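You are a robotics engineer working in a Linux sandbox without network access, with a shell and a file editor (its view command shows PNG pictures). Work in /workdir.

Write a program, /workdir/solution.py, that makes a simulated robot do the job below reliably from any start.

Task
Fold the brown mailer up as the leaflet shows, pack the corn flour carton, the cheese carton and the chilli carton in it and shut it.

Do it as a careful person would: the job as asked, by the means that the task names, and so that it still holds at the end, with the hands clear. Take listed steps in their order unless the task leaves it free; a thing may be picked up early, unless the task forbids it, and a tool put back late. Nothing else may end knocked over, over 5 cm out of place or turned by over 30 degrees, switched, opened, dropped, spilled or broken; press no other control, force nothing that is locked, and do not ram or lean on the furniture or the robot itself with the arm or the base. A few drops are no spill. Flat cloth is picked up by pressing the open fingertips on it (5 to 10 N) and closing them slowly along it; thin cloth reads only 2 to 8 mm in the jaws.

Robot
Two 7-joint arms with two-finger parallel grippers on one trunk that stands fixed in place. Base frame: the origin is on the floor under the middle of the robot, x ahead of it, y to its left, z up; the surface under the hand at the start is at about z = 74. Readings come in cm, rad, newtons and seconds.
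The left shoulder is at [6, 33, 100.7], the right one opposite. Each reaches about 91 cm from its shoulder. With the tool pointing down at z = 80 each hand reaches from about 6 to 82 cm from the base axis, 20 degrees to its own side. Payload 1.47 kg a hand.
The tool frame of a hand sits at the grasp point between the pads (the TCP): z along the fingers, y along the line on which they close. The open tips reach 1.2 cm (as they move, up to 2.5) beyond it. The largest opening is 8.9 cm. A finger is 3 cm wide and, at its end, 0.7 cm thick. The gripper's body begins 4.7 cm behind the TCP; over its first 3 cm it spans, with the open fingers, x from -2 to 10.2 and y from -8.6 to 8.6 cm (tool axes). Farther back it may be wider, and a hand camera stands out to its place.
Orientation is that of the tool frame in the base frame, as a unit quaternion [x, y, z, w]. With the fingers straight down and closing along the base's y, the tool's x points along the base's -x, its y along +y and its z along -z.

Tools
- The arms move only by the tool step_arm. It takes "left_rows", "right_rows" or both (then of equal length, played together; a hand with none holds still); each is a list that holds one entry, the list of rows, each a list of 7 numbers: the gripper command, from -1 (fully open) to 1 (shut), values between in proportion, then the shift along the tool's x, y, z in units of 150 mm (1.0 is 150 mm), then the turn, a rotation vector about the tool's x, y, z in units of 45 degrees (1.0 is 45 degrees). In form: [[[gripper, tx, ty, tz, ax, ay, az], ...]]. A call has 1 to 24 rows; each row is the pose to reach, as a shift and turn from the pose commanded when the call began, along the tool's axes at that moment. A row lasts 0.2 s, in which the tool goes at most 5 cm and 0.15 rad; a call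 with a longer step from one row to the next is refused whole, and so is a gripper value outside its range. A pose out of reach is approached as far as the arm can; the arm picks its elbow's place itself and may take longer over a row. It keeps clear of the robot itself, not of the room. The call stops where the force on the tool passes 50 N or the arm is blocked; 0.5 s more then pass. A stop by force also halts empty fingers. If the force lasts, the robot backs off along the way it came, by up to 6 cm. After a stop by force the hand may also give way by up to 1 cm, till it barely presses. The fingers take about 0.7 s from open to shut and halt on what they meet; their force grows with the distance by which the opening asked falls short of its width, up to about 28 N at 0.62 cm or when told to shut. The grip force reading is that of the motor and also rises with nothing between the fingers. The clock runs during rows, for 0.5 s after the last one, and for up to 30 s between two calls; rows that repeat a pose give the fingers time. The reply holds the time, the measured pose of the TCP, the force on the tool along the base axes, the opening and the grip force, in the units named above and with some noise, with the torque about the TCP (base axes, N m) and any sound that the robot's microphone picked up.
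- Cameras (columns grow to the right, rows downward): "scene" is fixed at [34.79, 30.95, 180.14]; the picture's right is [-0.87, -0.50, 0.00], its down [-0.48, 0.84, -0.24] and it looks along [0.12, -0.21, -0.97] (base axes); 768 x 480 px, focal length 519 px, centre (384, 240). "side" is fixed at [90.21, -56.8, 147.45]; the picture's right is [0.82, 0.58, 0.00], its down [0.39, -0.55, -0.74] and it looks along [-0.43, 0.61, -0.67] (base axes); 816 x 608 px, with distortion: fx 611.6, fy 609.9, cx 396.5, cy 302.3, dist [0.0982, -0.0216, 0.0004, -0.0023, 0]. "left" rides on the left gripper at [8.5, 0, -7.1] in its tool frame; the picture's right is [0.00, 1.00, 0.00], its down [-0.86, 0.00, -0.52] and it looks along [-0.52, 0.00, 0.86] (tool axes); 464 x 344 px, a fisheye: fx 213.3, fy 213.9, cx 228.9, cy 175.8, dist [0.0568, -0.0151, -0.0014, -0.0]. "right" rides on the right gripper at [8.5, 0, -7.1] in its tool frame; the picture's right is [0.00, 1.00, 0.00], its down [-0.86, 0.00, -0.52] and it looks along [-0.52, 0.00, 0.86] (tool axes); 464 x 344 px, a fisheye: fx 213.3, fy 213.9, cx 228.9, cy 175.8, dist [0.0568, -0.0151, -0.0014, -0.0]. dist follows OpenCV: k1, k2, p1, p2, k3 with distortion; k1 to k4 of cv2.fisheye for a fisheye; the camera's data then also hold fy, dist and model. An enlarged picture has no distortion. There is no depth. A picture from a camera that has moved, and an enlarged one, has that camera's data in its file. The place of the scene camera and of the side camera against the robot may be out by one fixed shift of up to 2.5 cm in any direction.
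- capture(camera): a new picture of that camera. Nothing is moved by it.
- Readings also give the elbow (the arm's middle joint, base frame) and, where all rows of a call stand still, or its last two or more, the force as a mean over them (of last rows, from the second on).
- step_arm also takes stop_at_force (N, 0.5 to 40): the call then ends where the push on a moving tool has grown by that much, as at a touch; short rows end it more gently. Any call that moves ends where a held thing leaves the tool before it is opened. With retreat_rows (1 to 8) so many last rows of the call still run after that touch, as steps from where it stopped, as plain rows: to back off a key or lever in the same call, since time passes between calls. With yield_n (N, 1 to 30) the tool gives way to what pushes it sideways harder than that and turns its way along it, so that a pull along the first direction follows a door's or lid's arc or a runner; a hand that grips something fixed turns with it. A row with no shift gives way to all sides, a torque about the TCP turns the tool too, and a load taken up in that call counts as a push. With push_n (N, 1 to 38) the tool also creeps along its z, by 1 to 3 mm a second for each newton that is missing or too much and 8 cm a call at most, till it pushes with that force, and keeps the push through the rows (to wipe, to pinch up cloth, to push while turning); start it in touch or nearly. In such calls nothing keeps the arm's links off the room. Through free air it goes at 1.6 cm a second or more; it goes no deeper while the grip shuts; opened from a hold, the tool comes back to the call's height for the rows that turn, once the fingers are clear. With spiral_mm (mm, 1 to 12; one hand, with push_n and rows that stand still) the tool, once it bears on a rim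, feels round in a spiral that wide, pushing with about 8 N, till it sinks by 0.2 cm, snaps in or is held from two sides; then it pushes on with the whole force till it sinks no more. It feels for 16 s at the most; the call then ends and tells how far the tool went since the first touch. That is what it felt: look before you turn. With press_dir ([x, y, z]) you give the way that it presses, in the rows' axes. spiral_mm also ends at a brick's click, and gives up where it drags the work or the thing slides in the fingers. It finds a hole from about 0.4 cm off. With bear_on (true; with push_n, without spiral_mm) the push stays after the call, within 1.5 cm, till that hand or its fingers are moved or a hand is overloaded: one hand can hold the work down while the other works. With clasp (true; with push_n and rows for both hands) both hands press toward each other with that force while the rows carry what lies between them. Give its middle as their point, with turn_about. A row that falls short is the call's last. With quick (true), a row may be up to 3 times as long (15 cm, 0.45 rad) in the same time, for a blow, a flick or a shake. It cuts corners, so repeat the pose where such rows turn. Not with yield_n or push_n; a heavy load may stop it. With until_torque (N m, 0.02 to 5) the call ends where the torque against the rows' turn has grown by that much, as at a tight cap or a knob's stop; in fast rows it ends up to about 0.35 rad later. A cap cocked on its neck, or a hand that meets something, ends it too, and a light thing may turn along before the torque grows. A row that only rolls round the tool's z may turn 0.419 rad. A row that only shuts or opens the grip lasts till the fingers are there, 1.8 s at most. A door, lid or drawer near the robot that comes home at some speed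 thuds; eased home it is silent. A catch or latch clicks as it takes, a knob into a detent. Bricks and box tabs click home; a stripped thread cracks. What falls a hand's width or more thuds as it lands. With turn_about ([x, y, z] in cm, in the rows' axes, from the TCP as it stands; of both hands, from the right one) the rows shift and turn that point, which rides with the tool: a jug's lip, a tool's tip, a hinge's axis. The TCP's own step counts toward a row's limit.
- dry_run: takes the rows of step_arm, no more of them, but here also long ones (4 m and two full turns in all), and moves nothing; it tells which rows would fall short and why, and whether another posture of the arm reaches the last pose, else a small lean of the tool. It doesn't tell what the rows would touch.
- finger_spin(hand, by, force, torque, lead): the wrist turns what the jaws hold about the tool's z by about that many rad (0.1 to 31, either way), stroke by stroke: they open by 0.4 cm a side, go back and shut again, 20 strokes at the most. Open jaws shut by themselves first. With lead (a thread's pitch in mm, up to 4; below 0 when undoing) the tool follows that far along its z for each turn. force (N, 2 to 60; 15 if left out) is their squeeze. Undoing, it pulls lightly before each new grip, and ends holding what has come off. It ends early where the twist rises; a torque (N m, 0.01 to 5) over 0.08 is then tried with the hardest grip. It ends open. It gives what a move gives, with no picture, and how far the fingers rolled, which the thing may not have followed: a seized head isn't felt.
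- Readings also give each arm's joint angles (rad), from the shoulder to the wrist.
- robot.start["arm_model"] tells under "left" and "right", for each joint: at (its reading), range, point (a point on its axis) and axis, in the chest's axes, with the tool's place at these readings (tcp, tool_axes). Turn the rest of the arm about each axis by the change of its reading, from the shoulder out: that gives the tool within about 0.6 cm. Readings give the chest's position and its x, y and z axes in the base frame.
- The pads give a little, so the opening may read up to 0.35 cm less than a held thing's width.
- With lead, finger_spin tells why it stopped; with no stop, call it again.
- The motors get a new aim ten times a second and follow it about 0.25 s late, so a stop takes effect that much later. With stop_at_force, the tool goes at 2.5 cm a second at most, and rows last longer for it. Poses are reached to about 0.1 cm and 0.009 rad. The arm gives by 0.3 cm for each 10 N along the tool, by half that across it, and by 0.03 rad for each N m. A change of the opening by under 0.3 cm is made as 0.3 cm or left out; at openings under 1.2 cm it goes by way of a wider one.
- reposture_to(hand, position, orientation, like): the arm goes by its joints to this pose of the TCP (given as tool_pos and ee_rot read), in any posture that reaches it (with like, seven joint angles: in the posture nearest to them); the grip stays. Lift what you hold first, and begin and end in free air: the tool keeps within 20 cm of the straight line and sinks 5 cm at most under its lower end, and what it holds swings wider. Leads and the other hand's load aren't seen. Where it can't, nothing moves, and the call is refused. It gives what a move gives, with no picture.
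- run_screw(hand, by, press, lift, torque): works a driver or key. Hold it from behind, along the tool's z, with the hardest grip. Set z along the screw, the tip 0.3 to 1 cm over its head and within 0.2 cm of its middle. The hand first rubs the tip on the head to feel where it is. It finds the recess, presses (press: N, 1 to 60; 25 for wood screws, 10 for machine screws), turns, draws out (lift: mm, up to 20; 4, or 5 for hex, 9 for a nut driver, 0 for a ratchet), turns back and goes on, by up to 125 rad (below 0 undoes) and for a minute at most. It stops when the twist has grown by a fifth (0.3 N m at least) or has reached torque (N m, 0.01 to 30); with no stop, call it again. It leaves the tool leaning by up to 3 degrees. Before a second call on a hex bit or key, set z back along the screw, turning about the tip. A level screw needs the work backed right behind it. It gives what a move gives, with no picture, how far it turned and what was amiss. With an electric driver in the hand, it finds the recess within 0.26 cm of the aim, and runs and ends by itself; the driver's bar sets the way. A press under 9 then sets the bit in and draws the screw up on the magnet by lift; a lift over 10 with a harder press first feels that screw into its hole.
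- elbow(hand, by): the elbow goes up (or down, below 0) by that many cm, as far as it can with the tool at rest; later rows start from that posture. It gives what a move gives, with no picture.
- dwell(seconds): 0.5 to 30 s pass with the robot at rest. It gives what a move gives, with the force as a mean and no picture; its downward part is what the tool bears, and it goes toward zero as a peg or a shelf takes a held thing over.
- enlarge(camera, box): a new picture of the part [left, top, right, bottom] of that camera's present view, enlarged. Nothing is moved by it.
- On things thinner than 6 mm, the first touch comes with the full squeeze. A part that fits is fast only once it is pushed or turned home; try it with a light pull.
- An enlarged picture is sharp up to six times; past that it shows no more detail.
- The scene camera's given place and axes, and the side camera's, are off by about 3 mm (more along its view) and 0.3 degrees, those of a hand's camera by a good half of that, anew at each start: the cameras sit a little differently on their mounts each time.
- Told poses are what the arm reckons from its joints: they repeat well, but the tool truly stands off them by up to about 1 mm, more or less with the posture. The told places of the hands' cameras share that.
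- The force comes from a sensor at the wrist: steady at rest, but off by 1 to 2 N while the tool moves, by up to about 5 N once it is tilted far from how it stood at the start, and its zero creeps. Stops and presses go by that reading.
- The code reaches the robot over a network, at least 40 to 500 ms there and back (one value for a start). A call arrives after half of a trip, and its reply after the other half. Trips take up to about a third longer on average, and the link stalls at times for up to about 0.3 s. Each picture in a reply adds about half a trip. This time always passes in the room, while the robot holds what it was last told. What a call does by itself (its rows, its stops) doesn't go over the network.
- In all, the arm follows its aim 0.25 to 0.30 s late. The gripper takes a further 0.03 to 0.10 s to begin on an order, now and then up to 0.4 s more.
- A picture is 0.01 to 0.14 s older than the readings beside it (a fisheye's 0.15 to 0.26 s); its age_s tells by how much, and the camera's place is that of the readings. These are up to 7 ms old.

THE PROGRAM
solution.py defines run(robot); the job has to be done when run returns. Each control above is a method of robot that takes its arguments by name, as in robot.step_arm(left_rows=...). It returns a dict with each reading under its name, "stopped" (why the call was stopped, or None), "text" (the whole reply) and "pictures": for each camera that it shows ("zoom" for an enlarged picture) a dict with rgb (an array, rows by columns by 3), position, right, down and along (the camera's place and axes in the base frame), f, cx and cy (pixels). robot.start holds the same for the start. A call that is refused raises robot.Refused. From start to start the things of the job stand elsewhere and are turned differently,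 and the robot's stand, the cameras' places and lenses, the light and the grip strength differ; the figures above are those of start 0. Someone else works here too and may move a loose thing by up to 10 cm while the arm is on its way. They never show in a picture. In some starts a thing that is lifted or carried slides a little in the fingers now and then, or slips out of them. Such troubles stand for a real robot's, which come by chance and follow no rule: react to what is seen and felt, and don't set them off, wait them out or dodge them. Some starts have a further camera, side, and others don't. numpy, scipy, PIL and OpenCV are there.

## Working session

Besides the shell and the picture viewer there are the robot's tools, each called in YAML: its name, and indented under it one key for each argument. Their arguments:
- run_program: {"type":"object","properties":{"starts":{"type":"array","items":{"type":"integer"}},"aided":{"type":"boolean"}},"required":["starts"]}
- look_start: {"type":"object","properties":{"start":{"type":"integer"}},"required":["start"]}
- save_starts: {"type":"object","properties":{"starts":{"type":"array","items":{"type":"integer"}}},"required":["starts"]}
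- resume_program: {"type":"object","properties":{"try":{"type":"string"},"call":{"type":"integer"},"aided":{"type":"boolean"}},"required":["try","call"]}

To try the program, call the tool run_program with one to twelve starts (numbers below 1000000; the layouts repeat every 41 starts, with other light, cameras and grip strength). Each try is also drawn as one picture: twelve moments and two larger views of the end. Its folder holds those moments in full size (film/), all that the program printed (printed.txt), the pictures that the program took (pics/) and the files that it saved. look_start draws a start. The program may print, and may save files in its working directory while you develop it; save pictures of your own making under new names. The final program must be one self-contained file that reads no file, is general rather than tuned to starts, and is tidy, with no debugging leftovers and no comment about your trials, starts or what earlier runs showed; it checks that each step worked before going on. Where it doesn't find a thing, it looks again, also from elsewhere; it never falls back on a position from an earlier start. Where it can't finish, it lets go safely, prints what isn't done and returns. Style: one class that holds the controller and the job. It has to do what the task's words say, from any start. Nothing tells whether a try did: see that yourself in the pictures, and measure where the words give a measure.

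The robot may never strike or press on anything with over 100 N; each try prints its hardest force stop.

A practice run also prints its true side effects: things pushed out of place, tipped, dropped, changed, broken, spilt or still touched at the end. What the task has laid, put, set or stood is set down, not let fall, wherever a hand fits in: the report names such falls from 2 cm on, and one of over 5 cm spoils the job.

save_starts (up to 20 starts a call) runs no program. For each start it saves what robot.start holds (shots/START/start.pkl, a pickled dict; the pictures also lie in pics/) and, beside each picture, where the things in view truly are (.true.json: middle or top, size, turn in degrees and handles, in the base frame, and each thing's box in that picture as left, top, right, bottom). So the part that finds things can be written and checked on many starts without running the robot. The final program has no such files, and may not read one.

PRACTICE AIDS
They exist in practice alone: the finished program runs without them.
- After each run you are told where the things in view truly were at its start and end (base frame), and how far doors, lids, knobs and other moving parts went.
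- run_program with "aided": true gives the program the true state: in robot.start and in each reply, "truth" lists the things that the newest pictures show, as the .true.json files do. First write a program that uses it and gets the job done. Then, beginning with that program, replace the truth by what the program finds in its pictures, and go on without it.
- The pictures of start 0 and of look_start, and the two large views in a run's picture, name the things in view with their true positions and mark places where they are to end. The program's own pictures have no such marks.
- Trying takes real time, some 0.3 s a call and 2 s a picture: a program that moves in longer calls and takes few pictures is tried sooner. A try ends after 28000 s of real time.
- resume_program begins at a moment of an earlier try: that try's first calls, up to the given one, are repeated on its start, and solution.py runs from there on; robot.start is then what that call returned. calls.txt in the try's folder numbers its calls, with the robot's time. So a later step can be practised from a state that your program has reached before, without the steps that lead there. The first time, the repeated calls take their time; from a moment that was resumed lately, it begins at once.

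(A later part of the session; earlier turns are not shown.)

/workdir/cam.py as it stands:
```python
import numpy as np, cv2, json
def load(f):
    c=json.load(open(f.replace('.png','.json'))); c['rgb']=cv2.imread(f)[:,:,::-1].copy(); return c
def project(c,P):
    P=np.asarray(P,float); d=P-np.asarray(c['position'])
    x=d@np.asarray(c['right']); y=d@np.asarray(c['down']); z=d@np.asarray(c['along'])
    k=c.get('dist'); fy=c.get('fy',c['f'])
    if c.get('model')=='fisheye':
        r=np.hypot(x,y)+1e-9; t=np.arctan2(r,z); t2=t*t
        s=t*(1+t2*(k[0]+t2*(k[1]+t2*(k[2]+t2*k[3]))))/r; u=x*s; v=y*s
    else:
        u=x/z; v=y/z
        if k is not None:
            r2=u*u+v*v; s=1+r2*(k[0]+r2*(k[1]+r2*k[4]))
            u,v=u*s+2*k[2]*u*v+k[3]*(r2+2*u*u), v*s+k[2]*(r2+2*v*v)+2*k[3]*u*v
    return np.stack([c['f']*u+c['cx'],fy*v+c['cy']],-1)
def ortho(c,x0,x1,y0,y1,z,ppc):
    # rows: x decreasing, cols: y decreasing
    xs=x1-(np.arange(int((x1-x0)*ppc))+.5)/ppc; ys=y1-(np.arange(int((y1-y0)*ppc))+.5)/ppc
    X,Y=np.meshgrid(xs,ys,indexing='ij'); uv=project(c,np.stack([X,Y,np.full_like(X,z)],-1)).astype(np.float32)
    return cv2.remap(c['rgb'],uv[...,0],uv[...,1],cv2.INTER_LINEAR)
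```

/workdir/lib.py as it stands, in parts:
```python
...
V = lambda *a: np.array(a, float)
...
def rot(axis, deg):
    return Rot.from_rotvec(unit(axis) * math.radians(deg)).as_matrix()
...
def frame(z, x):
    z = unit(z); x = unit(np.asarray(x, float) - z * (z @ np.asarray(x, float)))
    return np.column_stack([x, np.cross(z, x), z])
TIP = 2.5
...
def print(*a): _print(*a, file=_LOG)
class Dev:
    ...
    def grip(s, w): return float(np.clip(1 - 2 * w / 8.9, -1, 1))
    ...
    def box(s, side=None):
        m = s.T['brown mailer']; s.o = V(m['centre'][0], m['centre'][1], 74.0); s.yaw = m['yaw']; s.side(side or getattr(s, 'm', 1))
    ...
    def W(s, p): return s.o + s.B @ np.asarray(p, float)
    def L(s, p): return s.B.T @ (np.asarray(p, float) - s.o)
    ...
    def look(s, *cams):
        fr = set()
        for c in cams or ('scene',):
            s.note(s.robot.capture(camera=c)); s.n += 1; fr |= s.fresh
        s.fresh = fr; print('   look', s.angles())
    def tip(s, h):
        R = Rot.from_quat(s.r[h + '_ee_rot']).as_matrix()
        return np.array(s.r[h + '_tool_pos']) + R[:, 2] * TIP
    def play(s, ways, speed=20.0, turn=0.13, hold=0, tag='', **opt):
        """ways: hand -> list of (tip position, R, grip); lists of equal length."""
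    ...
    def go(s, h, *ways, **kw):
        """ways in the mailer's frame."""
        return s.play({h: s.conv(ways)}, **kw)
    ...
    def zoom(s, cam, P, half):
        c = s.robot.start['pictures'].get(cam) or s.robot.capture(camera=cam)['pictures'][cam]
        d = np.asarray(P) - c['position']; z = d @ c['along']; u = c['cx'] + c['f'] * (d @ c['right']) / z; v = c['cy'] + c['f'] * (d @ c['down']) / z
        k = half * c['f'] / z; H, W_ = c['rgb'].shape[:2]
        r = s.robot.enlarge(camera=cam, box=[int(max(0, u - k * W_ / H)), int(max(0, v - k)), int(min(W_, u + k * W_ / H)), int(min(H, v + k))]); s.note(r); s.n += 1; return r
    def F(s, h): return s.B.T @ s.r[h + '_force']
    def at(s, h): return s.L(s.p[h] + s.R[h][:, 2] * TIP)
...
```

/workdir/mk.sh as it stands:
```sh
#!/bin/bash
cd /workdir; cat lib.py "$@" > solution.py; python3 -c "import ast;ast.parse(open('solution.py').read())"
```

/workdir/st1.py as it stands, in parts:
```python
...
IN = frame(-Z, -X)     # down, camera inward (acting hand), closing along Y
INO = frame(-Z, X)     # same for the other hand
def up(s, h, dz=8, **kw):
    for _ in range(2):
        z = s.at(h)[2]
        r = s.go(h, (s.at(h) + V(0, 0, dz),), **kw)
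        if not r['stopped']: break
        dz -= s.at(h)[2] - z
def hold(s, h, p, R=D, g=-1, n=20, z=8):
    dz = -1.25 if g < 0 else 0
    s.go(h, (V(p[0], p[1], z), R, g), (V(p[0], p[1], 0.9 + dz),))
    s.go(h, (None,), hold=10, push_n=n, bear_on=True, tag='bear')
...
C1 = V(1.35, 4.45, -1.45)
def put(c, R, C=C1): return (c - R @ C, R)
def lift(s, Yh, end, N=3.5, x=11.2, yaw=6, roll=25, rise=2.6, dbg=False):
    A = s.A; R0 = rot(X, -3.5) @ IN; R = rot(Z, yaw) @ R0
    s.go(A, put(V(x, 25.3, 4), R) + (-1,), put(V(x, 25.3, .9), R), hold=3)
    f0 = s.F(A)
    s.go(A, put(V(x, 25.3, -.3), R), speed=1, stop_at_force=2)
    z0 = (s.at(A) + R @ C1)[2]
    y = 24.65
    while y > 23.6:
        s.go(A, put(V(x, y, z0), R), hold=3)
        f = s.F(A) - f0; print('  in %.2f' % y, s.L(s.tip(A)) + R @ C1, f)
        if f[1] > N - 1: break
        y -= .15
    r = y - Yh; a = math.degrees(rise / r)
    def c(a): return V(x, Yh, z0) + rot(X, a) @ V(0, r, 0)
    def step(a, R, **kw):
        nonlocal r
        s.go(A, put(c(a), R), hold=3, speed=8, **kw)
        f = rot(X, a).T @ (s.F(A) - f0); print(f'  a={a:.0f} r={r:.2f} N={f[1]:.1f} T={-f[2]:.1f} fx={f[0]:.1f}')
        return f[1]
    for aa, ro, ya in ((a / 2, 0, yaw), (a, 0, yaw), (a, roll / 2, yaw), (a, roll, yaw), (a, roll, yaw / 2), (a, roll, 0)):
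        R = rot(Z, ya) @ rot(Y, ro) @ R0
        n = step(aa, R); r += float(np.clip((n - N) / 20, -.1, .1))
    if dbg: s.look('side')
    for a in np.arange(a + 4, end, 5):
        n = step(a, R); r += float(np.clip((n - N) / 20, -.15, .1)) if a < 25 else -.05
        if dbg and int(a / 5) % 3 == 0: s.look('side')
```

View /workdir/v/a.png

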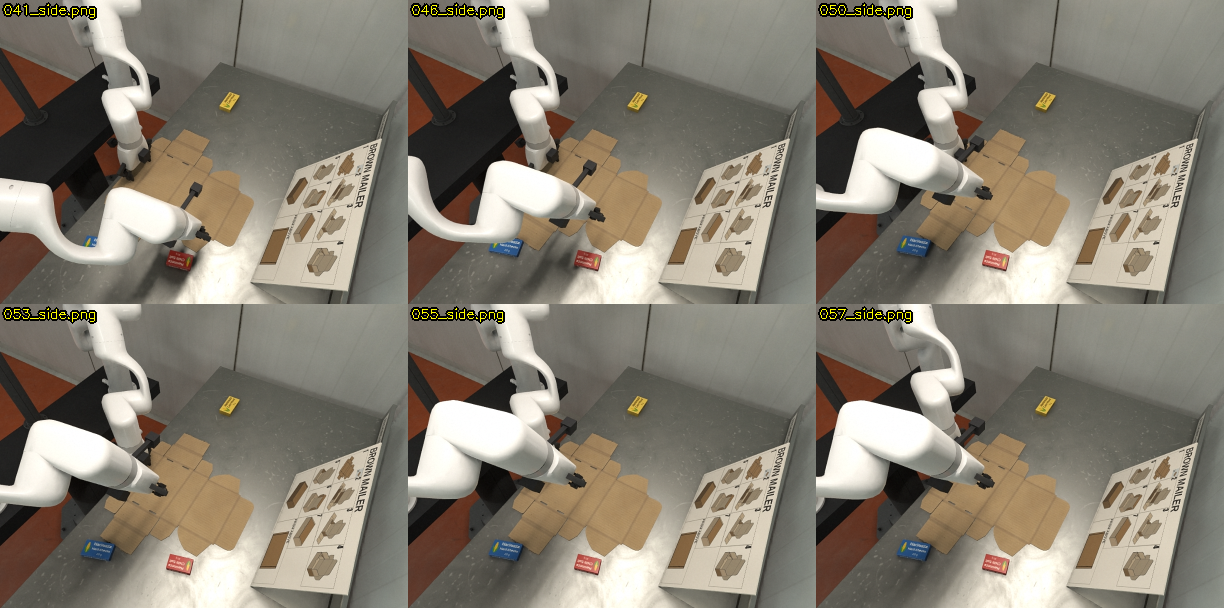

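```bash
cd /workdir; cat > e3.py <<'E'
def run(robot):
    s = Dev(robot); s.box(1)
    s.play({'left': [(V(35, 45, 100), None, None)], 'right': [(V(35, -45, 100), None, None)]})
    s.zoom('scene', s.W((0, 9, 0)), 27)
    s.zoom('scene', s.W((10, 22, 0)), 11)
    s.zoom('scene', s.W((16, -3, 0)), 12)
E
./mk.sh st1.py e3.py
```

```text
(no output)
```

run_program:
  starts: [5]
  aided: true

```text
start 5: the program ran to its end; ended at 4 s after 4 calls; force stops 0; side effects: none; picture: runs/020_start5/film.png
truly, at the start (base frame, cm): brown mailer middle [50.5, -0.4, 74.1], turned -91.0 degrees; corn flour carton middle [55.0, 45.3, 75.0], turned 151.0 degrees; brown mailer inside top [50.9, -0.4, 74.3], turned -91.0 degrees; cheese carton middle [57.3, -39.1, 74.9], turned 90.0 degrees; chilli carton middle [67.8, -29.7, 74.9], turned -7.0 degrees; brown mailer left front ear middle [41.1, 13.1, 74.1], turned to -0.0 degrees (shut 90.0, open 0.0); brown mailer left outer wall middle [50.6, 13.7, 74.1], turned to 0.0 degrees (shut 90.0, open 0.0); brown mailer left wall top middle [50.7, 17.3, 74.1], turned to 0.0 degrees (shut 90.0, open 0.0); brown mailer left inner wall middle [50.7, 20.8, 74.1], turned to 0.0 degrees (shut 90.0, open 0.0); brown mailer front wall middle [40.8, -0.3, 74.1], turned to 0.0 degrees (shut 90.0, open 0.0); brown mailer left back ear middle [60.1, 12.8, 74.1], turned to 0.0 degrees (shut 90.0, open 0.0); brown mailer back wall middle [60.1, -0.5, 74.1], turned to -0.0 degrees (shut 90.0, open 0.0); brown mailer right front ear middle [40.8, -13.7, 74.1], turned to -0.0 degrees (shut 90.0, open 0.0); brown mailer right wall top middle [50.3, -18.1, 74.1], turned to 0.0 degrees (shut 90.0, open 0.0); brown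 mailer right outer wall middle [50.3, -14.5, 74.1], turned to 0.0 degrees (shut 90.0, open 0.0); brown mailer right inner wall middle [50.2, -21.6, 74.1], turned to 0.0 degrees (shut 90.0, open 0.0)
truly, at the end (base frame, cm): brown mailer middle [50.5, -0.4, 74.1], turned -91.0 degrees; corn flour carton middle [55.0, 45.3, 75.0], turned 151.0 degrees; brown mailer inside top [50.9, -0.4, 74.3], turned -91.0 degrees; cheese carton middle [57.3, -39.1, 74.9], turned 90.0 degrees; chilli carton middle [67.8, -29.7, 74.9], turned -7.0 degrees; brown mailer right inner wall middle [50.2, -21.6, 74.1], turned to 0.0 degrees (shut 90.0, open 0.0); brown mailer left inner wall middle [50.7, 20.8, 74.1], turned to 0.0 degrees (shut 90.0, open 0.0); brown mailer right wall top middle [50.3, -18.1, 74.1], turned to 0.0 degrees (shut 90.0, open 0.0); brown mailer right front ear middle [40.8, -13.7, 74.1], turned to -0.0 degrees (shut 90.0, open 0.0); brown mailer left wall top middle [50.7, 17.3, 74.1], turned to 0.0 degrees (shut 90.0, open 0.0); brown mailer left front ear middle [41.1, 13.1, 74.1], turned to -0.0 degrees (shut 90.0, open 0.0); brown mailer right outer wall middle [50.3, -14.5, 74.1], turned to 0.0 degrees (shut 90.0, open 0.0)
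truly, parts that move: brown mailer left front ear turns from 90 (shut) to 0 (open) degrees: -0 at the start, -0 to -0 on the way, -0 at the end; brown mailer left outer wall turns from 90 (shut) to 0 (open) degrees: 0 at the start, 0 to 0 on the way, 0 at the end; brown mailer left wall top turns from 90 (shut) to 0 (open) degrees: 0 at the start, 0 to 0 on the way, 0 at the end; brown mailer left inner wall turns from 90 (shut) to 0 (open) degrees: 0 at the start, 0 to 0 on the way, 0 at the end; brown mailer front wall turns from 90 (shut) to 0 (open) degrees: 0 at the start, 0 to 0 on the way, 0 at the end; brown mailer left back ear turns from 90 (shut) to 0 (open) degrees: 0 at the start, 0 to 0 on the way, 0 at the end; brown mailer back wall turns from 90 (shut) to 0 (open) degrees: -0 at the start, -0 to -0 on the way, -0 at the end; brown mailer right front ear turns from 90 (shut) to 0 (open) degrees: -0 at the start, -0 to -0 on the way, -0 at the end
```

```bash
cd /workdir; d=$(ls -d runs/*|tail -1); ls $d/pics | grep zoom.png; cat > boxview.py <<'E'
import sys, numpy as np, cv2, math
from cam import *
def boxview(f, o, yaw, x0, x1, y0, y1, z=74.3, ppc=40):
    c=load(f); xs=x0+(np.arange(int((x1-x0)*ppc))+.5)/ppc; ys=y1-(np.arange(int((y1-y0)*ppc))+.5)/ppc
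    X,Y=np.meshgrid(xs,ys); a=math.radians(yaw)
    P=np.stack([o[0]+X*math.cos(a)-Y*math.sin(a),o[1]+X*math.sin(a)+Y*math.cos(a),np.full_like(X,z)],-1)
    uv=project(c,P).astype(np.float32); im=cv2.remap(c['rgb'],uv[...,0],uv[...,1],cv2.INTER_CUBIC)[:,:,::-1].copy()
    for x in range(math.ceil(x0),int(x1)+1):
        for y in range(math.ceil(y0),int(y1)+1): cv2.circle(im,(int((x-x0)*ppc),int((y1-y)*ppc)),1,(255,0,0),-1)
        if x%2==0: cv2.putText(im,str(x),(int((x-x0)*ppc)-6,12),0,.4,(0,0,255),1)
    for y in range(math.ceil(y0),int(y1)+1):
        if y%2==0: cv2.putText(im,str(y),(0,int((y1-y)*ppc)+4),0,.4,(0,0,255),1)
    return im
E
python3 - <<E
from boxview import *
import glob
fs=sorted(glob.glob('$d/pics/*zoom.png'))
a=boxview(fs[1],(50.5,-.4),-91,5,18,11,33,ppc=32); b=boxview(fs[2],(50.5,-.4),-91,7,27,-14,8,ppc=32)
cv2.imwrite('v/a.png',np.hstack([a,b]))
E
```

```text
002_zoom.png
003_zoom.png
004_zoom.png
```

View /workdir/v/a.png

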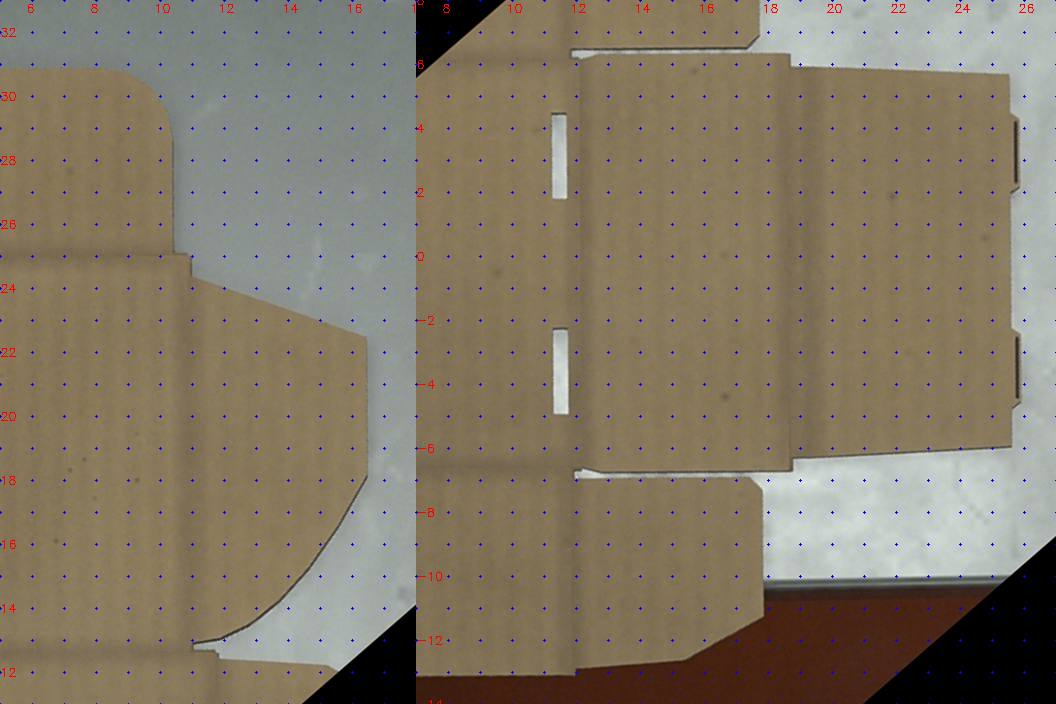

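```bash
cd /workdir
python3 - <<'E'
t=open('st1.py').read()
i=t.index('def lift(')
t=t[:i]+'''def lift(s, Yh, end, N=3.5, yaw=5, roll=25, rise=2.6, dbg=False):
    A = s.A; E = rot(Z, -19.5); n = E @ Y; e = V(11.1, 24.15, 0)
    R0 = rot(X, -3.5) @ IN; R = E @ rot(Z, yaw) @ R0
    s.go(A, put(e + n + 4 * Z, R) + (-1,), put(e + n + .9 * Z, R), hold=3)
    f0 = s.F(A)
    s.go(A, put(e + n - .3 * Z, R), speed=1, stop_at_force=2)
    e[2] = (s.at(A) + R @ C1)[2]
    d = .4
    while d > -.7:
        s.go(A, put(e + d * n, R), hold=3)
        f = E.T @ (s.F(A) - f0); print('  in %.2f' % d, f)
        if f[1] > N - 1: break
        d -= .15
    H = V(0, Yh, e[2]); a = math.degrees(rise / (e[1] - Yh))
    def step(a, R, **kw):
        s.go(A, put(H + rot(X, a) @ (e + d * n - H), R), hold=3, speed=8, **kw)
        f = (rot(X, a) @ E).T @ (s.F(A) - f0); print(f'  a={a:.0f} d={d:.2f} N={f[1]:.1f} T={-f[2]:.1f} fx={f[0]:.1f}')
        return f[1]
    for aa, ro, ya in ((a / 2, 0, yaw), (a, 0, yaw), (a, roll / 2, yaw), (a, roll, yaw), (a, roll, 0), (a, roll, -2))[:6 if roll else 2]:
        R = E @ rot(Z, ya) @ rot(Y, ro) @ R0
        f = step(aa, R); d += float(np.clip((f - N) / 20, -.1, .1))
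    if dbg: s.look('side')
    for a in np.arange(a + 4, end, 5):
        f = step(a, R); d += float(np.clip((f - N) / 20, -.2, .1)) if a < 25 else -.1
        if f < .7 and a < 25: break
        if dbg and int(a / 5) % 3 == 0: s.look('side')
'''
open('st1.py','w').write(t)
E
cat > e3.py <<'E'
def run(robot):
    s = Dev(robot); s.look('scene'); s.box(1); A = s.A
    lift(s, -6.4, 55, dbg=True)
    s.look('side')
    s.go(A, (s.at(A) + V(0, 3, 6),)); s.look('side')
    up(s, s.O); s.look('side')
E
./mk.sh st1.py e3.py
```

```text
(no output)
```

resume_program:
  try: "016_start6"
  call: 14
  aided: true

```text
start 6: the program ran to its end; ended at 45 s after 19 calls; force stops 0; side effects: none; picture: runs/021_start6/film.png
truly, at the start (base frame, cm): brown mailer middle [51.4, 10.6, 74.1], turned -93.0 degrees; corn flour carton middle [52.4, 47.3, 75.0], turned 92.0 degrees; brown mailer inside top [51.8, 10.6, 74.3], turned -93.0 degrees; cheese carton middle [47.2, -25.0, 74.9], turned 36.0 degrees; chilli carton middle [69.6, -19.0, 74.9], turned -163.0 degrees; brown mailer right inner wall middle [50.3, -10.6, 74.1], turned to 0.0 degrees (shut 90.0, open 0.0); brown mailer right wall top middle [50.5, -7.1, 74.1], turned to 0.0 degrees (shut 90.0, open 0.0); brown mailer left front ear middle [42.6, 24.4, 74.1], turned to -0.0 degrees (shut 90.0, open 0.0); brown mailer right outer wall middle [50.7, -3.5, 74.1], turned to 0.0 degrees (shut 90.0, open 0.0); brown mailer right back ear middle [60.2, -3.3, 74.1], turned to 0.0 degrees (shut 90.0, open 0.0); brown mailer left outer wall middle [52.2, 24.7, 74.1], turned to 0.0 degrees (shut 90.0, open 0.0); brown mailer left wall top middle [52.4, 28.2, 74.1], turned to 0.0 degrees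 (shut 90.0, open 0.0); brown mailer left inner wall middle [52.6, 31.8, 74.1], turned to 0.0 degrees (shut 90.0, open 0.0); brown mailer front wall middle [41.8, 11.1, 74.1], turned to 0.0 degrees (shut 90.0, open 0.0); brown mailer right front ear middle [41.2, -2.3, 74.1], turned to -0.0 degrees (shut 90.0, open 0.0); brown mailer right lid wing middle [70.0, -2.6, 74.1], turned to 0.0 degrees (shut 90.0, open 0.0)
truly, at the end (base frame, cm): brown mailer middle [49.5, 0.6, 74.2], turned -90.0 degrees; corn flour carton middle [52.4, 47.3, 75.0], turned 92.0 degrees; brown mailer inside top [49.9, 0.6, 74.3], turned -90.0 degrees; cheese carton middle [46.8, -27.2, 74.9], turned 19.0 degrees; chilli carton middle [69.6, -19.0, 74.9], turned -163.0 degrees; brown mailer front wall middle [39.9, 0.6, 74.1], turned to 0.1 degrees (shut 90.0, open 0.0); brown mailer right lid wing middle [68.8, -11.5, 74.2], turned to 0.8 degrees (shut 90.0, open 0.0); brown mailer left front ear middle [39.9, 13.9, 74.2], turned to 0.0 degrees (shut 90.0, open 0.0); brown mailer right front ear middle [40.0, -12.8, 74.2], turned to 0.0 degrees (shut 90.0, open 0.0); brown mailer lid middle [68.6, 0.7, 74.2], turned to 0.2 degrees (shut 90.0, open 0.0); brown mailer right back ear middle [59.1, -12.7, 74.2], turned to 0.0 degrees (shut 90.0, open 0.0); brown mailer tuck flap middle [77.8, 0.7, 74.2], turned to -0.0 degrees (shut 90.0, open 0.0); brown mailer left outer wall middle [49.4, 14.7, 74.2], turned to 0.3 degrees (shut 90.0, open 0.0); brown mailer right outer wall middle [49.5, -13.5, 74.2], turned to 0.3 degrees (shut 90.0, open 0.0); brown mailer back wall middle [59.1, 0.6, 74.2], turned to -0.3 degrees (shut 90.0, open 0.0); brown mailer left wall top middle [49.4, 18.3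, 74.2], turned to -0.0 degrees (shut 90.0, open 0.0)
truly, parts that move: brown mailer right inner wall turns from 90 (shut) to 0 (open) degrees: 0 at the start, 0 to 0.1 on the way, 0.1 at the end; brown mailer right wall top turns from 90 (shut) to 0 (open) degrees: 0 at the start, -0.1 to 0 on the way, -0.1 at the end; brown mailer left front ear turns from 90 (shut) to 0 (open) degrees: -0 at the start, -0 to -0 on the way, 0 at the end; brown mailer right outer wall turns from 90 (shut) to 0 (open) degrees: 0 at the start, 0 to 0.3 on the way, 0.3 at the end; brown mailer right back ear turns from 90 (shut) to 0 (open) degrees: 0 at the start, 0 to 0 on the way, 0 at the end; brown mailer left outer wall turns from 90 (shut) to 0 (open) degrees: 0 at the start, 0 to 0.3 on the way, 0.3 at the end; brown mailer left wall top turns from 90 (shut) to 0 (open) degrees: 0 at the start, 0 to 0 on the way, -0 at the end; brown mailer left inner wall turns from 90 (shut) to 0 (open) degrees: 0 at the start, 0 to 0.1 on the way, 0.1 at the end
```

```bash
cd /workdir; d=$(ls -d runs/*|tail -1); cat $d/log.txt
```

```text
   look M[49.4, 0.7, 74.2] y-90.0 t0 
#3  t=27.1 l:[ 0.28 -9.63 -1.06] F[-4.3 -5.9 19.5] w8.91 r:[11.57 20.38 -0.94] F[-0.3  0.1 -0.4] w8.89 stopped in row 5 (right hand): the force on the tool changed by as much as   
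  in 0.40 [-0.15 -0.48  0.4 ]
  in 0.25 [ 0.22 -0.03  1.4 ]
  in 0.10 [-1.55  3.17  0.4 ]
  a=2 d=0.10 N=3.2 T=0.5 fx=-0.9
  a=5 d=0.08 N=4.1 T=0.7 fx=-1.1
  a=5 d=0.11 N=-0.3 T=0.2 fx=-0.1
  a=5 d=0.01 N=0.3 T=-0.2 fx=-0.3
  a=5 d=-0.09 N=-0.3 T=0.5 fx=-0.2
  a=5 d=-0.19 N=0.3 T=0.1 fx=-0.1
   look M[49.5, 0.6, 74.2] y-90.0 t0 RLW=1
  a=9 d=-0.29 N=0.2 T=-0.2 fx=-0.3
   look M[49.5, 0.6, 74.2] y-90.0 t0 RLW=1
   look M[49.5, 0.6, 74.2] y-90.0 t0 RLW=1
  !! short left [39.77  0.42 83.44] [39.74, 0.59, 82.43]
   look M[49.5, 0.6, 74.2] y-90.0 t0 RLW=1
```

```bash
cd /workdir; python3 - <<'E'
t=open('st1.py').read()
i=t.index('def lift(')
t=t[:i]+'''def engage(s, N, yaw, C):
    A = s.A; E = rot(Z, -19.5); n = E @ Y; e = V(12.4, 23.7, 0) + E @ X * -C[0]
    R0 = rot(X, -3.5) @ IN; R = E @ rot(Z, yaw) @ R0
    s.go(A, put(e + n + 4 * Z, R, C) + (-1,), put(e + n + .9 * Z, R, C), hold=3)
    f0 = s.F(A)
    s.go(A, put(e + n - .3 * Z, R, C), speed=1, stop_at_force=2)
    e[2] = (s.at(A) + R @ C)[2]
    d = .4
    while d > -.7:
        s.go(A, put(e + d * n, R, C), hold=3)
        f = E.T @ (s.F(A) - f0); print('  in %.2f' % d, f, (s.L(s.tip(A)) - s.at(A)))
        if f[1] > N - 1.2: break
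        d -= .15
    return e + d * n, R, f0, E
def lift(s, Yh, angles, N=8, follow=0, extra=.15):
    A = s.A; C = C1
    e, R, f0, E = engage(s, N, 2, C); H = V(0, Yh, e[2]); a0 = 0
    for a1 in angles:
        ways = [put(H + rot(X, a) @ (e - H - Y * extra * min(1, a / 12)), rot(X, a * follow) @ R, C) for a in np.linspace(a0, a1, math.ceil((a1 - a0) / 2) + 1)[1:]]
        s.go(A, *ways, hold=3); a0 = a1
        f = (rot(X, a1) @ E).T @ (s.F(A) - f0); print(f'  a={a1:.0f} N={f[1]:.1f} T={-f[2]:.1f} fx={f[0]:.1f}')
        if f[1] < .7: return False
        if a1 > 15: s.look('side')
    return True
'''
open('st1.py','w').write(t)
E
cat > e3.py <<'E'
def run(robot):
    s = Dev(robot); s.look('scene'); s.box(1); A = s.A
    for follow in (0, 1):
        ok = lift(s, 6.4, (6, 12, 20, 30, 40, 50), follow=follow)
        s.go(A, (s.at(A) + V(0, 3, 6),)); s.look('side')
        if ok: break
E
./mk.sh st1.py e3.py
```

```text
(no output)
```

resume_program:
  try: "016_start6"
  call: 36
  aided: true

```text
start 6: the program ran to its end; ended at 80 s after 21 calls; force stops 0; side effects: tb box is still touched; picture: runs/022_start6/film.png
truly, at the start (base frame, cm): brown mailer middle [51.4, 10.6, 74.1], turned -93.0 degrees; corn flour carton middle [52.4, 47.3, 75.0], turned 92.0 degrees; brown mailer inside top [51.8, 10.6, 74.3], turned -93.0 degrees; cheese carton middle [47.2, -25.0, 74.9], turned 36.0 degrees; chilli carton middle [69.6, -19.0, 74.9], turned -163.0 degrees; brown mailer right inner wall middle [50.3, -10.6, 74.1], turned to 0.0 degrees (shut 90.0, open 0.0); brown mailer right wall top middle [50.5, -7.1, 74.1], turned to 0.0 degrees (shut 90.0, open 0.0); brown mailer left front ear middle [42.6, 24.4, 74.1], turned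 to -0.0 degrees (shut 90.0, open 0.0); brown mailer right outer wall middle [50.7, -3.5, 74.1], turned to 0.0 degrees (shut 90.0, open 0.0); brown mailer right back ear middle [60.2, -3.3, 74.1], turned to 0.0 degrees (shut 90.0, open 0.0); brown mailer left outer wall middle [52.2, 24.7, 74.1], turned to 0.0 degrees (shut 90.0, open 0.0); brown mailer left wall top middle [52.4, 28.2, 74.1], turned to 0.0 degrees (shut 90.0, open 0.0); brown mailer left inner wall middle [52.6, 31.8, 74.1], turned to 0.0 degrees (shut 90.0, open 0.0); brown mailer front wall middle [41.8, 11.1, 74.1], turned to 0.0 degrees (shut 90.0, open 0.0); brown mailer right front ear middle [41.2, -2.3, 74.1], turned to -0.0 degrees (shut 90.0, open 0.0); brown mailer right lid wing middle [70.0, -2.6, 74.1], turned to 0.0 degrees (shut 90.0, open 0.0)
truly, at the end (base frame, cm): brown mailer middle [49.6, 0.5, 74.1], turned -90.0 degrees; corn flour carton middle [52.4, 47.3, 75.0], turned 92.0 degrees; brown mailer inside top [50.0, 0.5, 74.3], turned -90.0 degrees; cheese carton middle [46.8, -27.3, 74.9], turned 18.0 degrees; chilli carton middle [69.6, -19.0, 74.9], turned -163.0 degrees; brown mailer left outer wall middle [49.6, 14.6, 74.2], turned to 0.2 degrees (shut 90.0, open 0.0); brown mailer back wall middle [59.2, 0.4, 74.8], turned to 10.6 degrees (shut 90.0, open 0.0); brown mailer left back ear middle [59.1, 13.8, 74.7], turned to 0.0 degrees (shut 90.0, open 0.0); brown mailer front wall middle [40.0, 0.5, 74.2], turned to 0.1 degrees (shut 90.0, open 0.0); brown mailer left wall top middle [49.6, 18.2, 74.2], turned to -0.0 degrees (shut 90.0, open 0.0); brown mailer left front ear middle [40.1, 13.9, 74.2], turned to 0.0 degrees (shut 90.0, open 0.0); brown mailer left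 inner wall middle [49.7, 21.7, 74.2], turned to 0.0 degrees (shut 90.0, open 0.0); brown mailer lid middle [68.5, 0.4, 76.3], turned to -2.0 degrees (shut 90.0, open 0.0); brown mailer right lid wing middle [68.6, -11.7, 76.3], turned to 1.0 degrees (shut 90.0, open 0.0); brown mailer right outer wall middle [49.5, -13.6, 74.2], turned to 0.2 degrees (shut 90.0, open 0.0); brown mailer left lid wing middle [68.7, 12.5, 76.3], turned to -0.0 degrees (shut 90.0, open 0.0)
truly, parts that move: brown mailer right inner wall turns from 90 (shut) to 0 (open) degrees: 0 at the start, 0 to 0 on the way, 0 at the end; brown mailer right wall top turns from 90 (shut) to 0 (open) degrees: 0 at the start, 0 to 0 on the way, 0 at the end; brown mailer left front ear turns from 90 (shut) to 0 (open) degrees: -0 at the start, -0 to -0 on the way, 0 at the end; brown mailer right outer wall turns from 90 (shut) to 0 (open) degrees: 0 at the start, 0 to 0.2 on the way, 0.2 at the end; brown mailer right back ear turns from 90 (shut) to 0 (open) degrees: 0 at the start, 0 to 0 on the way, 0 at the end; brown mailer left outer wall turns from 90 (shut) to 0 (open) degrees: 0 at the start, 0 to 0.2 on the way, 0.2 at the end; brown mailer left wall top turns from 90 (shut) to 0 (open) degrees: 0 at the start, 0 to 0 on the way, -0 at the end; brown mailer left inner wall turns from 90 (shut) to 0 (open) degrees: 0 at the start, 0 to 0 on the way, 0 at the end
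```

```bash
cd /workdir; d=$(ls -d runs/*|tail -1); cat $d/log.txt
```

```text
   look M[49.6, 0.5, 74.1] y-90.0 t0 
#3  t=57.0 l:[-4.99  1.04 -1.05] F[-3.3 -7.5 20.6] w8.91 r:[11.21 20.26 -0.92] F[ 0.1 -0.  -0.5] w8.89 stopped in row 6 (right hand): the force on the tool changed by as much as   
  in 0.40 [ 0.26 -0.12  0.7 ] [-0.03  0.06 -0.04]
  in 0.25 [-0.54  0.34 -0.2 ] [ 0.01  0.01 -0.  ]
  in 0.10 [0.05 0.76 0.7 ] [-0.02  0.1  -0.04]
  in -0.05 [-0.11  2.72  0.  ] [ 0.    0.16 -0.03]
  in -0.20 [-1.26  5.07 -0.2 ] [ 0.07  0.27 -0.03]
  in -0.35 [-0.96  7.19 -0.1 ] [0.16 0.38 0.02]
  a=6 N=6.5 T=0.8 fx=-0.8
  a=12 N=6.5 T=1.3 fx=-0.9
  a=20 N=5.6 T=1.7 fx=-0.2
   look M[49.6, 0.5, 74.1] y-90.0 t0 BW=12 L=11 RLW=4
  a=30 N=4.7 T=1.8 fx=1.0
   look M[49.6, 0.5, 74.1] y-90.0 t0 BW=20 L=14 RLW=4
  a=40 N=4.8 T=2.0 fx=1.3
   look M[49.6, 0.5, 74.1] y-90.0 t0 BW=30 L=14 RLW=4
  a=50 N=5.0 T=1.8 fx=1.3
   look M[49.6, 0.5, 74.1] y-90.0 t0 BW=40 L=14 RLW=4
   look M[49.6, 0.5, 74.1] y-90.0 t0 BW=11 L=-2 RLW=1
```

```bash
cd /workdir
python3 - <<'E'
t=open('st1.py').read()
t=t.replace("extra=.15):","extra=.15, ae=12):").replace("min(1, a / 12)","min(1, a / ae) ** 2")
open('st1.py','w').write(t)
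E
cat > e3.py <<'E'
def run(robot):
    s = Dev(robot); s.look('scene'); s.box(1); A = s.A
    for extra in (.4, .7):
        ok = lift(s, -6.4, (6, 12, 18, 26, 36, 46, 56), N=7, extra=extra, ae=20)
        s.go(A, (s.at(A) + V(0, 3, 6),)); s.look('side')
        if ok: break
    up(s, s.O); s.look('side')
E
./mk.sh st1.py e3.py
```

```text
(no output)
```

resume_program:
  try: "016_start6"
  call: 14
  aided: true

```text
start 6: the program ran to its end; ended at 69 s after 35 calls; force stops 0; side effects: none; picture: runs/023_start6/film.png
truly, at the start (base frame, cm): brown mailer middle [51.4, 10.6, 74.1], turned -93.0 degrees; corn flour carton middle [52.4, 47.3, 75.0], turned 92.0 degrees; brown mailer inside top [51.8, 10.6, 74.3], turned -93.0 degrees; cheese carton middle [47.2, -25.0, 74.9], turned 36.0 degrees; chilli carton middle [69.6, -19.0, 74.9], turned -163.0 degrees; brown mailer right inner wall middle [50.3, -10.6, 74.1], turned to 0.0 degrees (shut 90.0, open 0.0); brown mailer right wall top middle [50.5, -7.1, 74.1], turned to 0.0 degrees (shut 90.0, open 0.0); brown mailer left front ear middle [42.6, 24.4, 74.1], turned to -0.0 degrees (shut 90.0, open 0.0); brown mailer right outer wall middle [50.7, -3.5, 74.1], turned to 0.0 degrees (shut 90.0, open 0.0); brown mailer right back ear middle [60.2, -3.3, 74.1], turned to 0.0 degrees (shut 90.0, open 0.0); brown mailer left outer wall middle [52.2, 24.7, 74.1], turned to 0.0 degrees (shut 90.0, open 0.0); brown mailer left wall top middle [52.4, 28.2, 74.1], turned to 0.0 degrees (shut 90.0, open 0.0); brown mailer left inner wall middle [52.6, 31.8, 74.1], turned to 0.0 degrees (shut 90.0, open 0.0); brown mailer front wall middle [41.8, 11.1, 74.1], turned to 0.0 degrees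 (shut 90.0, open 0.0); brown mailer right front ear middle [41.2, -2.3, 74.1], turned to -0.0 degrees (shut 90.0, open 0.0); brown mailer right lid wing middle [70.0, -2.6, 74.1], turned to 0.0 degrees (shut 90.0, open 0.0)
truly, at the end (base frame, cm): brown mailer middle [49.5, 0.6, 74.2], turned -90.0 degrees; corn flour carton middle [52.4, 47.3, 75.0], turned 92.0 degrees; brown mailer inside top [49.9, 0.6, 74.3], turned -90.0 degrees; cheese carton middle [46.8, -27.3, 74.9], turned 19.0 degrees; chilli carton middle [69.6, -19.0, 74.9], turned -163.0 degrees; brown mailer front wall middle [39.9, 0.6, 74.2], turned to 0.0 degrees (shut 90.0, open 0.0); brown mailer left front ear middle [40.0, 13.9, 74.2], turned to 0.0 degrees (shut 90.0, open 0.0); brown mailer right front ear middle [40.0, -12.8, 74.2], turned to 0.0 degrees (shut 90.0, open 0.0); brown mailer left outer wall middle [49.5, 14.7, 74.2], turned to 0.2 degrees (shut 90.0, open 0.0); brown mailer right outer wall middle [49.6, -13.5, 74.2], turned to 0.3 degrees (shut 90.0, open 0.0); brown mailer back wall middle [59.2, 0.6, 74.2], turned to 0.4 degrees (shut 90.0, open 0.0); brown mailer left wall top middle [49.5, 18.3, 74.2], turned to -0.1 degrees (shut 90.0, open 0.0); brown mailer right wall top middle [49.6, -17.1, 74.2], turned to -0.2 degrees (shut 90.0, open 0.0); brown mailer left inner wall middle [49.5, 21.8, 74.2], turned to -0.0 degrees (shut 90.0, open 0.0); brown mailer right inner wall middle [49.6, -20.6, 74.2], turned to -0.1 degrees (shut 90.0, open 0.0); brown mailer left back ear middle [59.0, 14.0, 74.2], turned to 0.4 degrees (shut 90.0, open 0.0)
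truly, parts that move: brown mailer right inner wall turns from 90 (shut) to 0 (open) degrees: 0 at the start, -0.1 to 0.1 on the way, -0.1 at the end; brown mailer right wall top turns from 90 (shut) to 0 (open) degrees: 0 at the start, -0.2 to 0 on the way, -0.2 at the end; brown mailer left front ear turns from 90 (shut) to 0 (open) degrees: -0 at the start, -0 to -0 on the way, 0 at the end; brown mailer right outer wall turns from 90 (shut) to 0 (open) degrees: 0 at the start, 0 to 1.4 on the way, 0.3 at the end; brown mailer right back ear turns from 90 (shut) to 0 (open) degrees: 0 at the start, 0 to 0.5 on the way, 0.1 at the end; brown mailer left outer wall turns from 90 (shut) to 0 (open) degrees: 0 at the start, 0 to 1.4 on the way, 0.2 at the end; brown mailer left wall top turns from 90 (shut) to 0 (open) degrees: 0 at the start, -0.1 to 0 on the way, -0.1 at the end; brown mailer left inner wall turns from 90 (shut) to 0 (open) degrees: 0 at the start, 0 to 0.1 on the way, -0 at the end
```

```bash
cd /workdir; d=$(ls -d runs/*|tail -1); cat $d/log.txt
```

```text
   look M[49.4, 0.7, 74.2] y-90.0 t0 
#3  t=27.7 l:[ 0.28 -9.63 -1.06] F[-4.3 -5.8 19.5] w8.91 r:[11.26 20.32 -0.92] F[ 0.1  0.1 -0.6] w8.89 stopped in row 5 (right hand): the force on the tool changed by as much as   
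  in 0.40 [ 0.16 -0.16 -0.2 ] [0.03 0.06 0.01]
  in 0.25 [0.03 0.22 0.3 ] [ 0.02  0.   -0.04]
  in 0.10 [ 0.13 -0.38  0.2 ] [0.01 0.07 0.01]
  in -0.05 [-1.49  2.12  0.1 ] [ 0.05  0.2  -0.  ]
  in -0.20 [-1.42  4.91 -0.3 ] [0.14 0.33 0.06]
  in -0.35 [-1.77  6.8   0.3 ] [0.23 0.43 0.16]
  a=6 N=5.9 T=0.6 fx=-0.2
  a=12 N=5.0 T=0.9 fx=0.0
  a=18 N=4.9 T=0.5 fx=0.6
   look M[49.4, 0.6, 75.1] y-90.0 t8 BW=11 FW=8 LOW=1 L=9 RLW=3 ROW=1
  a=26 N=3.5 T=1.1 fx=0.5
   look M[49.3, 0.6, 75.7] y-90.0 t14 BW=14 FW=14 LOW=1 L=11 RLW=4 ROW=1
  a=36 N=-0.1 T=0.0 fx=-0.2
   look M[49.5, 0.6, 74.2] y-90.0 t0 LBE=1 RBE=0
#20  t=51.4 l:[ 0.35 -9.57 -1.04] F[-3.6 -5.6 20.4] w8.91 r:[11.4  20.41 -0.94] F[ 0.1 -0.3 -0.5] w8.89 stopped in row 5 (right hand): the force on the tool changed by as much as   
  in 0.40 [0.38 0.13 1.2 ] [ 0.    0.03 -0.01]
  in 0.25 [-0.33  0.63  0.5 ] [0.   0.   0.02]
  in 0.10 [0.49 2.82 1.4 ] [ 0.03  0.14 -0.  ]
  in -0.05 [-1.6   6.01  0.1 ] [0.1  0.26 0.06]
  a=6 N=5.8 T=0.4 fx=-1.1
  a=12 N=6.0 T=0.8 fx=-1.2
  a=18 N=6.8 T=1.0 fx=-0.3
   look M[49.5, 0.6, 74.9] y-90.0 t7 BW=12 FW=7 LOW=1 L=11 RBE=0 RLW=4 ROW=1 TF=1
  a=26 N=4.1 T=0.7 fx=-0.3
   look M[49.4, 0.6, 75.5] y-90.0 t12 BW=15 FW=12 LOW=1 L=13 RBE=0 RLW=4 ROW=1 TF=1
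  a=36 N=0.1 T=0.2 fx=-0.0
   look M[49.6, 0.6, 74.2] y-90.0 t0 
  !! short left [39.83  0.35 83.46] [39.69, 0.65, 82.42]
   look M[49.5, 0.6, 74.2] y-90.0 t0 
```

```bash
cd /workdir
python3 - <<'E'
t=open('st1.py').read()
i=t.index('C1 = ')
t=t[:i]+'''AWAY = frame(-Z, Y)
def reach(w): return 1.25 + 5.48 * (math.sqrt(1 - ((w / 2 - 4.45) / 5.48 + .64) ** 2) - .768)
def pad(w, side, depth=.2, x=0): return V(x, side * w / 2, reach(w) - TIP - depth)
def put(c, R, C): return (c - R @ C, R)
def peel(s, e, n, cam, H, axis, N, angles, w=8.9, tilt=3.5, ramp=0, extra=0, dbg=True):
    A = s.A; t = np.cross(Z, n); R0 = frame(-Z, cam - n * (cam @ n)); C = pad(w, np.sign(R0[:, 1] @ n)); R = rot(t, tilt) @ R0
    e = e.copy(); g = s.grip(w)
    s.go(A, put(e + n + 5 * Z, R, C) + (g,), put(e + n + .9 * Z, R, C), hold=3)
    f0 = s.F(A)
    s.go(A, put(e + n - .4 * Z, R, C), speed=1, stop_at_force=2)
    e[2] = (s.at(A) + R @ C)[2]; print('  z', e[2])
    d = .4
    while d > -1.6:
        s.go(A, put(e + d * n, R, C), hold=3)
        f = s.F(A) - f0; print('  in %.2f' % d, f, s.L(s.tip(A)) - s.at(A), s.r[A + '_width'])
        if f @ n > N - 1.2: break
        d -= .2 if f @ n < 2 else min(.35, (N - f @ n) / 16)
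    e += d * n; H = V(H[0], H[1], e[2]); a0 = 0; out = np.cross(axis, Z); out *= np.sign(out @ (e - H))
    for a1 in angles:
        ways = [put(H + rot(axis, a) @ (e - H - out * extra * min(1, a / 12) ** 2), rot(t, a * ramp) @ R, C) for a in np.linspace(a0, a1, math.ceil((a1 - a0) / 2.5) + 1)[1:]]
        s.go(A, *ways, hold=3); a0 = a1
        f = rot(axis, a1).T @ (s.F(A) - f0); print(f'  a={a1:.0f} N={f @ n:.1f} T={-f[2]:.1f} side={f @ t:.1f}')
        if f @ n < 1: return False
        if a1 > 15 and dbg: s.look('side')
    return True
'''
open('st1.py','w').write(t)
E
cat > e3.py <<'E'
def run(robot):
    s = Dev(robot); s.look('scene'); s.box(1); A = s.A
    s.go(s.O, (V(-10, 2, 10), INO)); s.go(A, (V(16, -9, 10), IN))
    hold(s, s.O, (-1, 2.5), AWAY, n=30)
    ok = peel(s, V(7.5, -12.85, 0), -Y, -X, V(0, -6.4, 0), -X, 13, (6, 12, 20, 30, 40, 50), w=4, tilt=5.5)
    s.go(A, (s.at(A) + V(0, -3, 4),)); s.look('side')
E
./mk.sh st1.py e3.py
```

```text
(no output)
```

resume_program:
  try: "016_start6"
  call: 12
  aided: true

```text
start 6: the program ran to its end; ended at 39 s after 12 calls; force stops 0; side effects: tb box is still touched; picture: runs/024_start6/film.png
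truly, at the start (base frame, cm): brown mailer middle [51.4, 10.6, 74.1], turned -93.0 degrees; corn flour carton middle [52.4, 47.3, 75.0], turned 92.0 degrees; brown mailer inside top [51.8, 10.6, 74.3], turned -93.0 degrees; cheese carton middle [47.2, -25.0, 74.9], turned 36.0 degrees; chilli carton middle [69.6, -19.0, 74.9], turned -163.0 degrees; brown mailer right inner wall middle [50.3, -10.6, 74.1], turned to 0.0 degrees (shut 90.0, open 0.0); brown mailer right wall top middle [50.5, -7.1, 74.1], turned to 0.0 degrees (shut 90.0, open 0.0); brown mailer left front ear middle [42.6, 24.4, 74.1], turned to -0.0 degrees (shut 90.0, open 0.0); brown mailer right outer wall middle [50.7, -3.5, 74.1], turned to 0.0 degrees (shut 90.0, open 0.0); brown mailer right back ear middle [60.2, -3.3, 74.1], turned to 0.0 degrees (shut 90.0, open 0.0); brown mailer left outer wall middle [52.2, 24.7, 74.1], turned to 0.0 degrees (shut 90.0, open 0.0); brown mailer left wall top middle [52.4, 28.2, 74.1], turned to 0.0 degrees (shut 90.0, open 0.0); brown mailer left inner wall middle [52.6, 31.8, 74.1], turned to 0.0 degrees (shut 90.0, open 0.0); brown mailer front wall middle [41.8, 11.1, 74.1], turned to 0.0 degrees (shut 90.0, open 0.0); brown mailer right front ear middle [41.2, -2.3, 74.1], turned to -0.0 degrees (shut 90.0, open 0.0); brown mailer right lid wing middle [70.0, -2.6, 74.1], turned to 0.0 degrees (shut 90.0, open 0.0)
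truly, at the end (base frame, cm): brown mailer middle [49.6, 0.6, 74.1], turned -90.0 degrees; corn flour carton middle [52.4, 47.3, 75.0], turned 92.0 degrees; brown mailer inside top [50.0, 0.6, 74.3], turned -90.0 degrees; cheese carton middle [46.8, -27.2, 74.9], turned 19.0 degrees; chilli carton middle [69.6, -19.0, 74.9], turned -163.0 degrees; brown mailer back wall middle [59.3, 0.6, 74.1], turned to 0.0 degrees (shut 90.0, open 0.0); brown mailer right front ear middle [40.2, -12.8, 74.2], turned to 0.0 degrees (shut 90.0, open 0.0); brown mailer front wall middle [40.0, 0.5, 74.2], turned to 0.0 degrees (shut 90.0, open 0.0); brown mailer left outer wall middle [49.5, 14.7, 74.2], turned to 0.0 degrees (shut 90.0, open 0.0); brown mailer left back ear middle [59.1, 14.0, 74.2], turned to 0.0 degrees (shut 90.0, open 0.0); brown mailer right outer wall middle [49.7, -13.5, 74.2], turned to 0.0 degrees (shut 90.0, open 0.0); brown mailer right back ear middle [59.2, -12.7, 74.2], turned to 0.0 degrees (shut 90.0, open 0.0); brown mailer lid middle [68.8, 0.7, 74.1], turned to -0.0 degrees (shut 90.0, open 0.0); brown mailer left wall top middle [49.5, 18.3, 74.2], turned to -0.0 degrees (shut 90.0, open 0.0); brown mailer left front ear middle [40.0, 13.9, 74.2], turned to 0.0 degrees (shut 90.0, open 0.0); brown mailer right wall top middle [49.7, -17.1, 74.2], turned to -0.0 degrees (shut 90.0, open 0.0)
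truly, parts that move: brown mailer right inner wall turns from 90 (shut) to 0 (open) degrees: 0 at the start, 0 to 0.1 on the way, 0.1 at the end; brown mailer right wall top turns from 90 (shut) to 0 (open) degrees: 0 at the start, -0.1 to 0 on the way, -0 at the end; brown mailer left front ear turns from 90 (shut) to 0 (open) degrees: -0 at the start, -0 to -0 on the way, 0 at the end; brown mailer right outer wall turns from 90 (shut) to 0 (open) degrees: 0 at the start, 0 to 0 on the way, 0 at the end; brown mailer right back ear turns from 90 (shut) to 0 (open) degrees: 0 at the start, 0 to 0 on the way, 0 at the end; brown mailer left outer wall turns from 90 (shut) to 0 (open) degrees: 0 at the start, 0 to 0 on the way, 0 at the end; brown mailer left wall top turns from 90 (shut) to 0 (open) degrees: 0 at the start, -0.1 to 0.1 on the way, -0 at the end; brown mailer left inner wall turns from 90 (shut) to 0 (open) degrees: 0 at the start, 0 to 0.1 on the way, 0.1 at the end
```

```bash
cd /workdir; d=$(ls -d runs/*|tail -1); cat $d/log.txt
```

```text
   look M[49.3, 0.7, 74.2] y-90.0 t0 
#5 bear t=29.1 l:[-0.68  2.83 -1.09] F[ -5.2 -10.5  31. ] w8.95 r:[15.96 -9.02 10.08] F[ 0.   0.4 -0.4] w8.89   
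#7  t=33.2 l:[-0.68  2.84 -1.09] F[ -5.2 -10.5  31.1] w8.95 r:[  7.46 -11.91   0.14] F[ 0.1  0.5 -0.4] w3.96 stopped in row 6 (right hand): the force on the tool changed by as much as   
  z 0.2298313424081746
  in 0.40 [ 1.1 -9.9  2.9] [-0.07 -0.56 -0.07] 4.16
  in 0.21 [  0.7 -12.6   4.6] [-0.07 -0.72 -0.09] 4.2
  a=6 N=-0.1 T=0.3 side=0.1
   look M[49.6, 0.6, 74.1] y-90.0 t0 
```

```bash
cd /workdir; python3 - <<'E'
t=open('st1.py').read()
a=t.index("    s.go(A, put(e + n + 5 * Z"); b=t.index("    d = .4\n")
t=t[:a]+'''    s.go(A, put(e - 1.2 * n + 5 * Z, R, C) + (g,), put(e - 1.2 * n + 1.2 * Z, R, C), hold=3)
    f0 = s.F(A)
    s.go(A, put(e - 1.2 * n - .1 * Z, R, C), speed=1, stop_at_force=2)
    e[2] = (s.at(A) + R @ C)[2] - .3; print('  z', e[2], s.F(A) - f0)
    s.go(A, put(e - 1.2 * n + .8 * Z, R, C), put(e + .7 * n + .8 * Z, R, C), put(e + .7 * n + .05 * Z, R, C))
'''+t[b:]
open('st1.py','w').write(t)
E
./mk.sh st1.py e3.py
```

```text
(no output)
```

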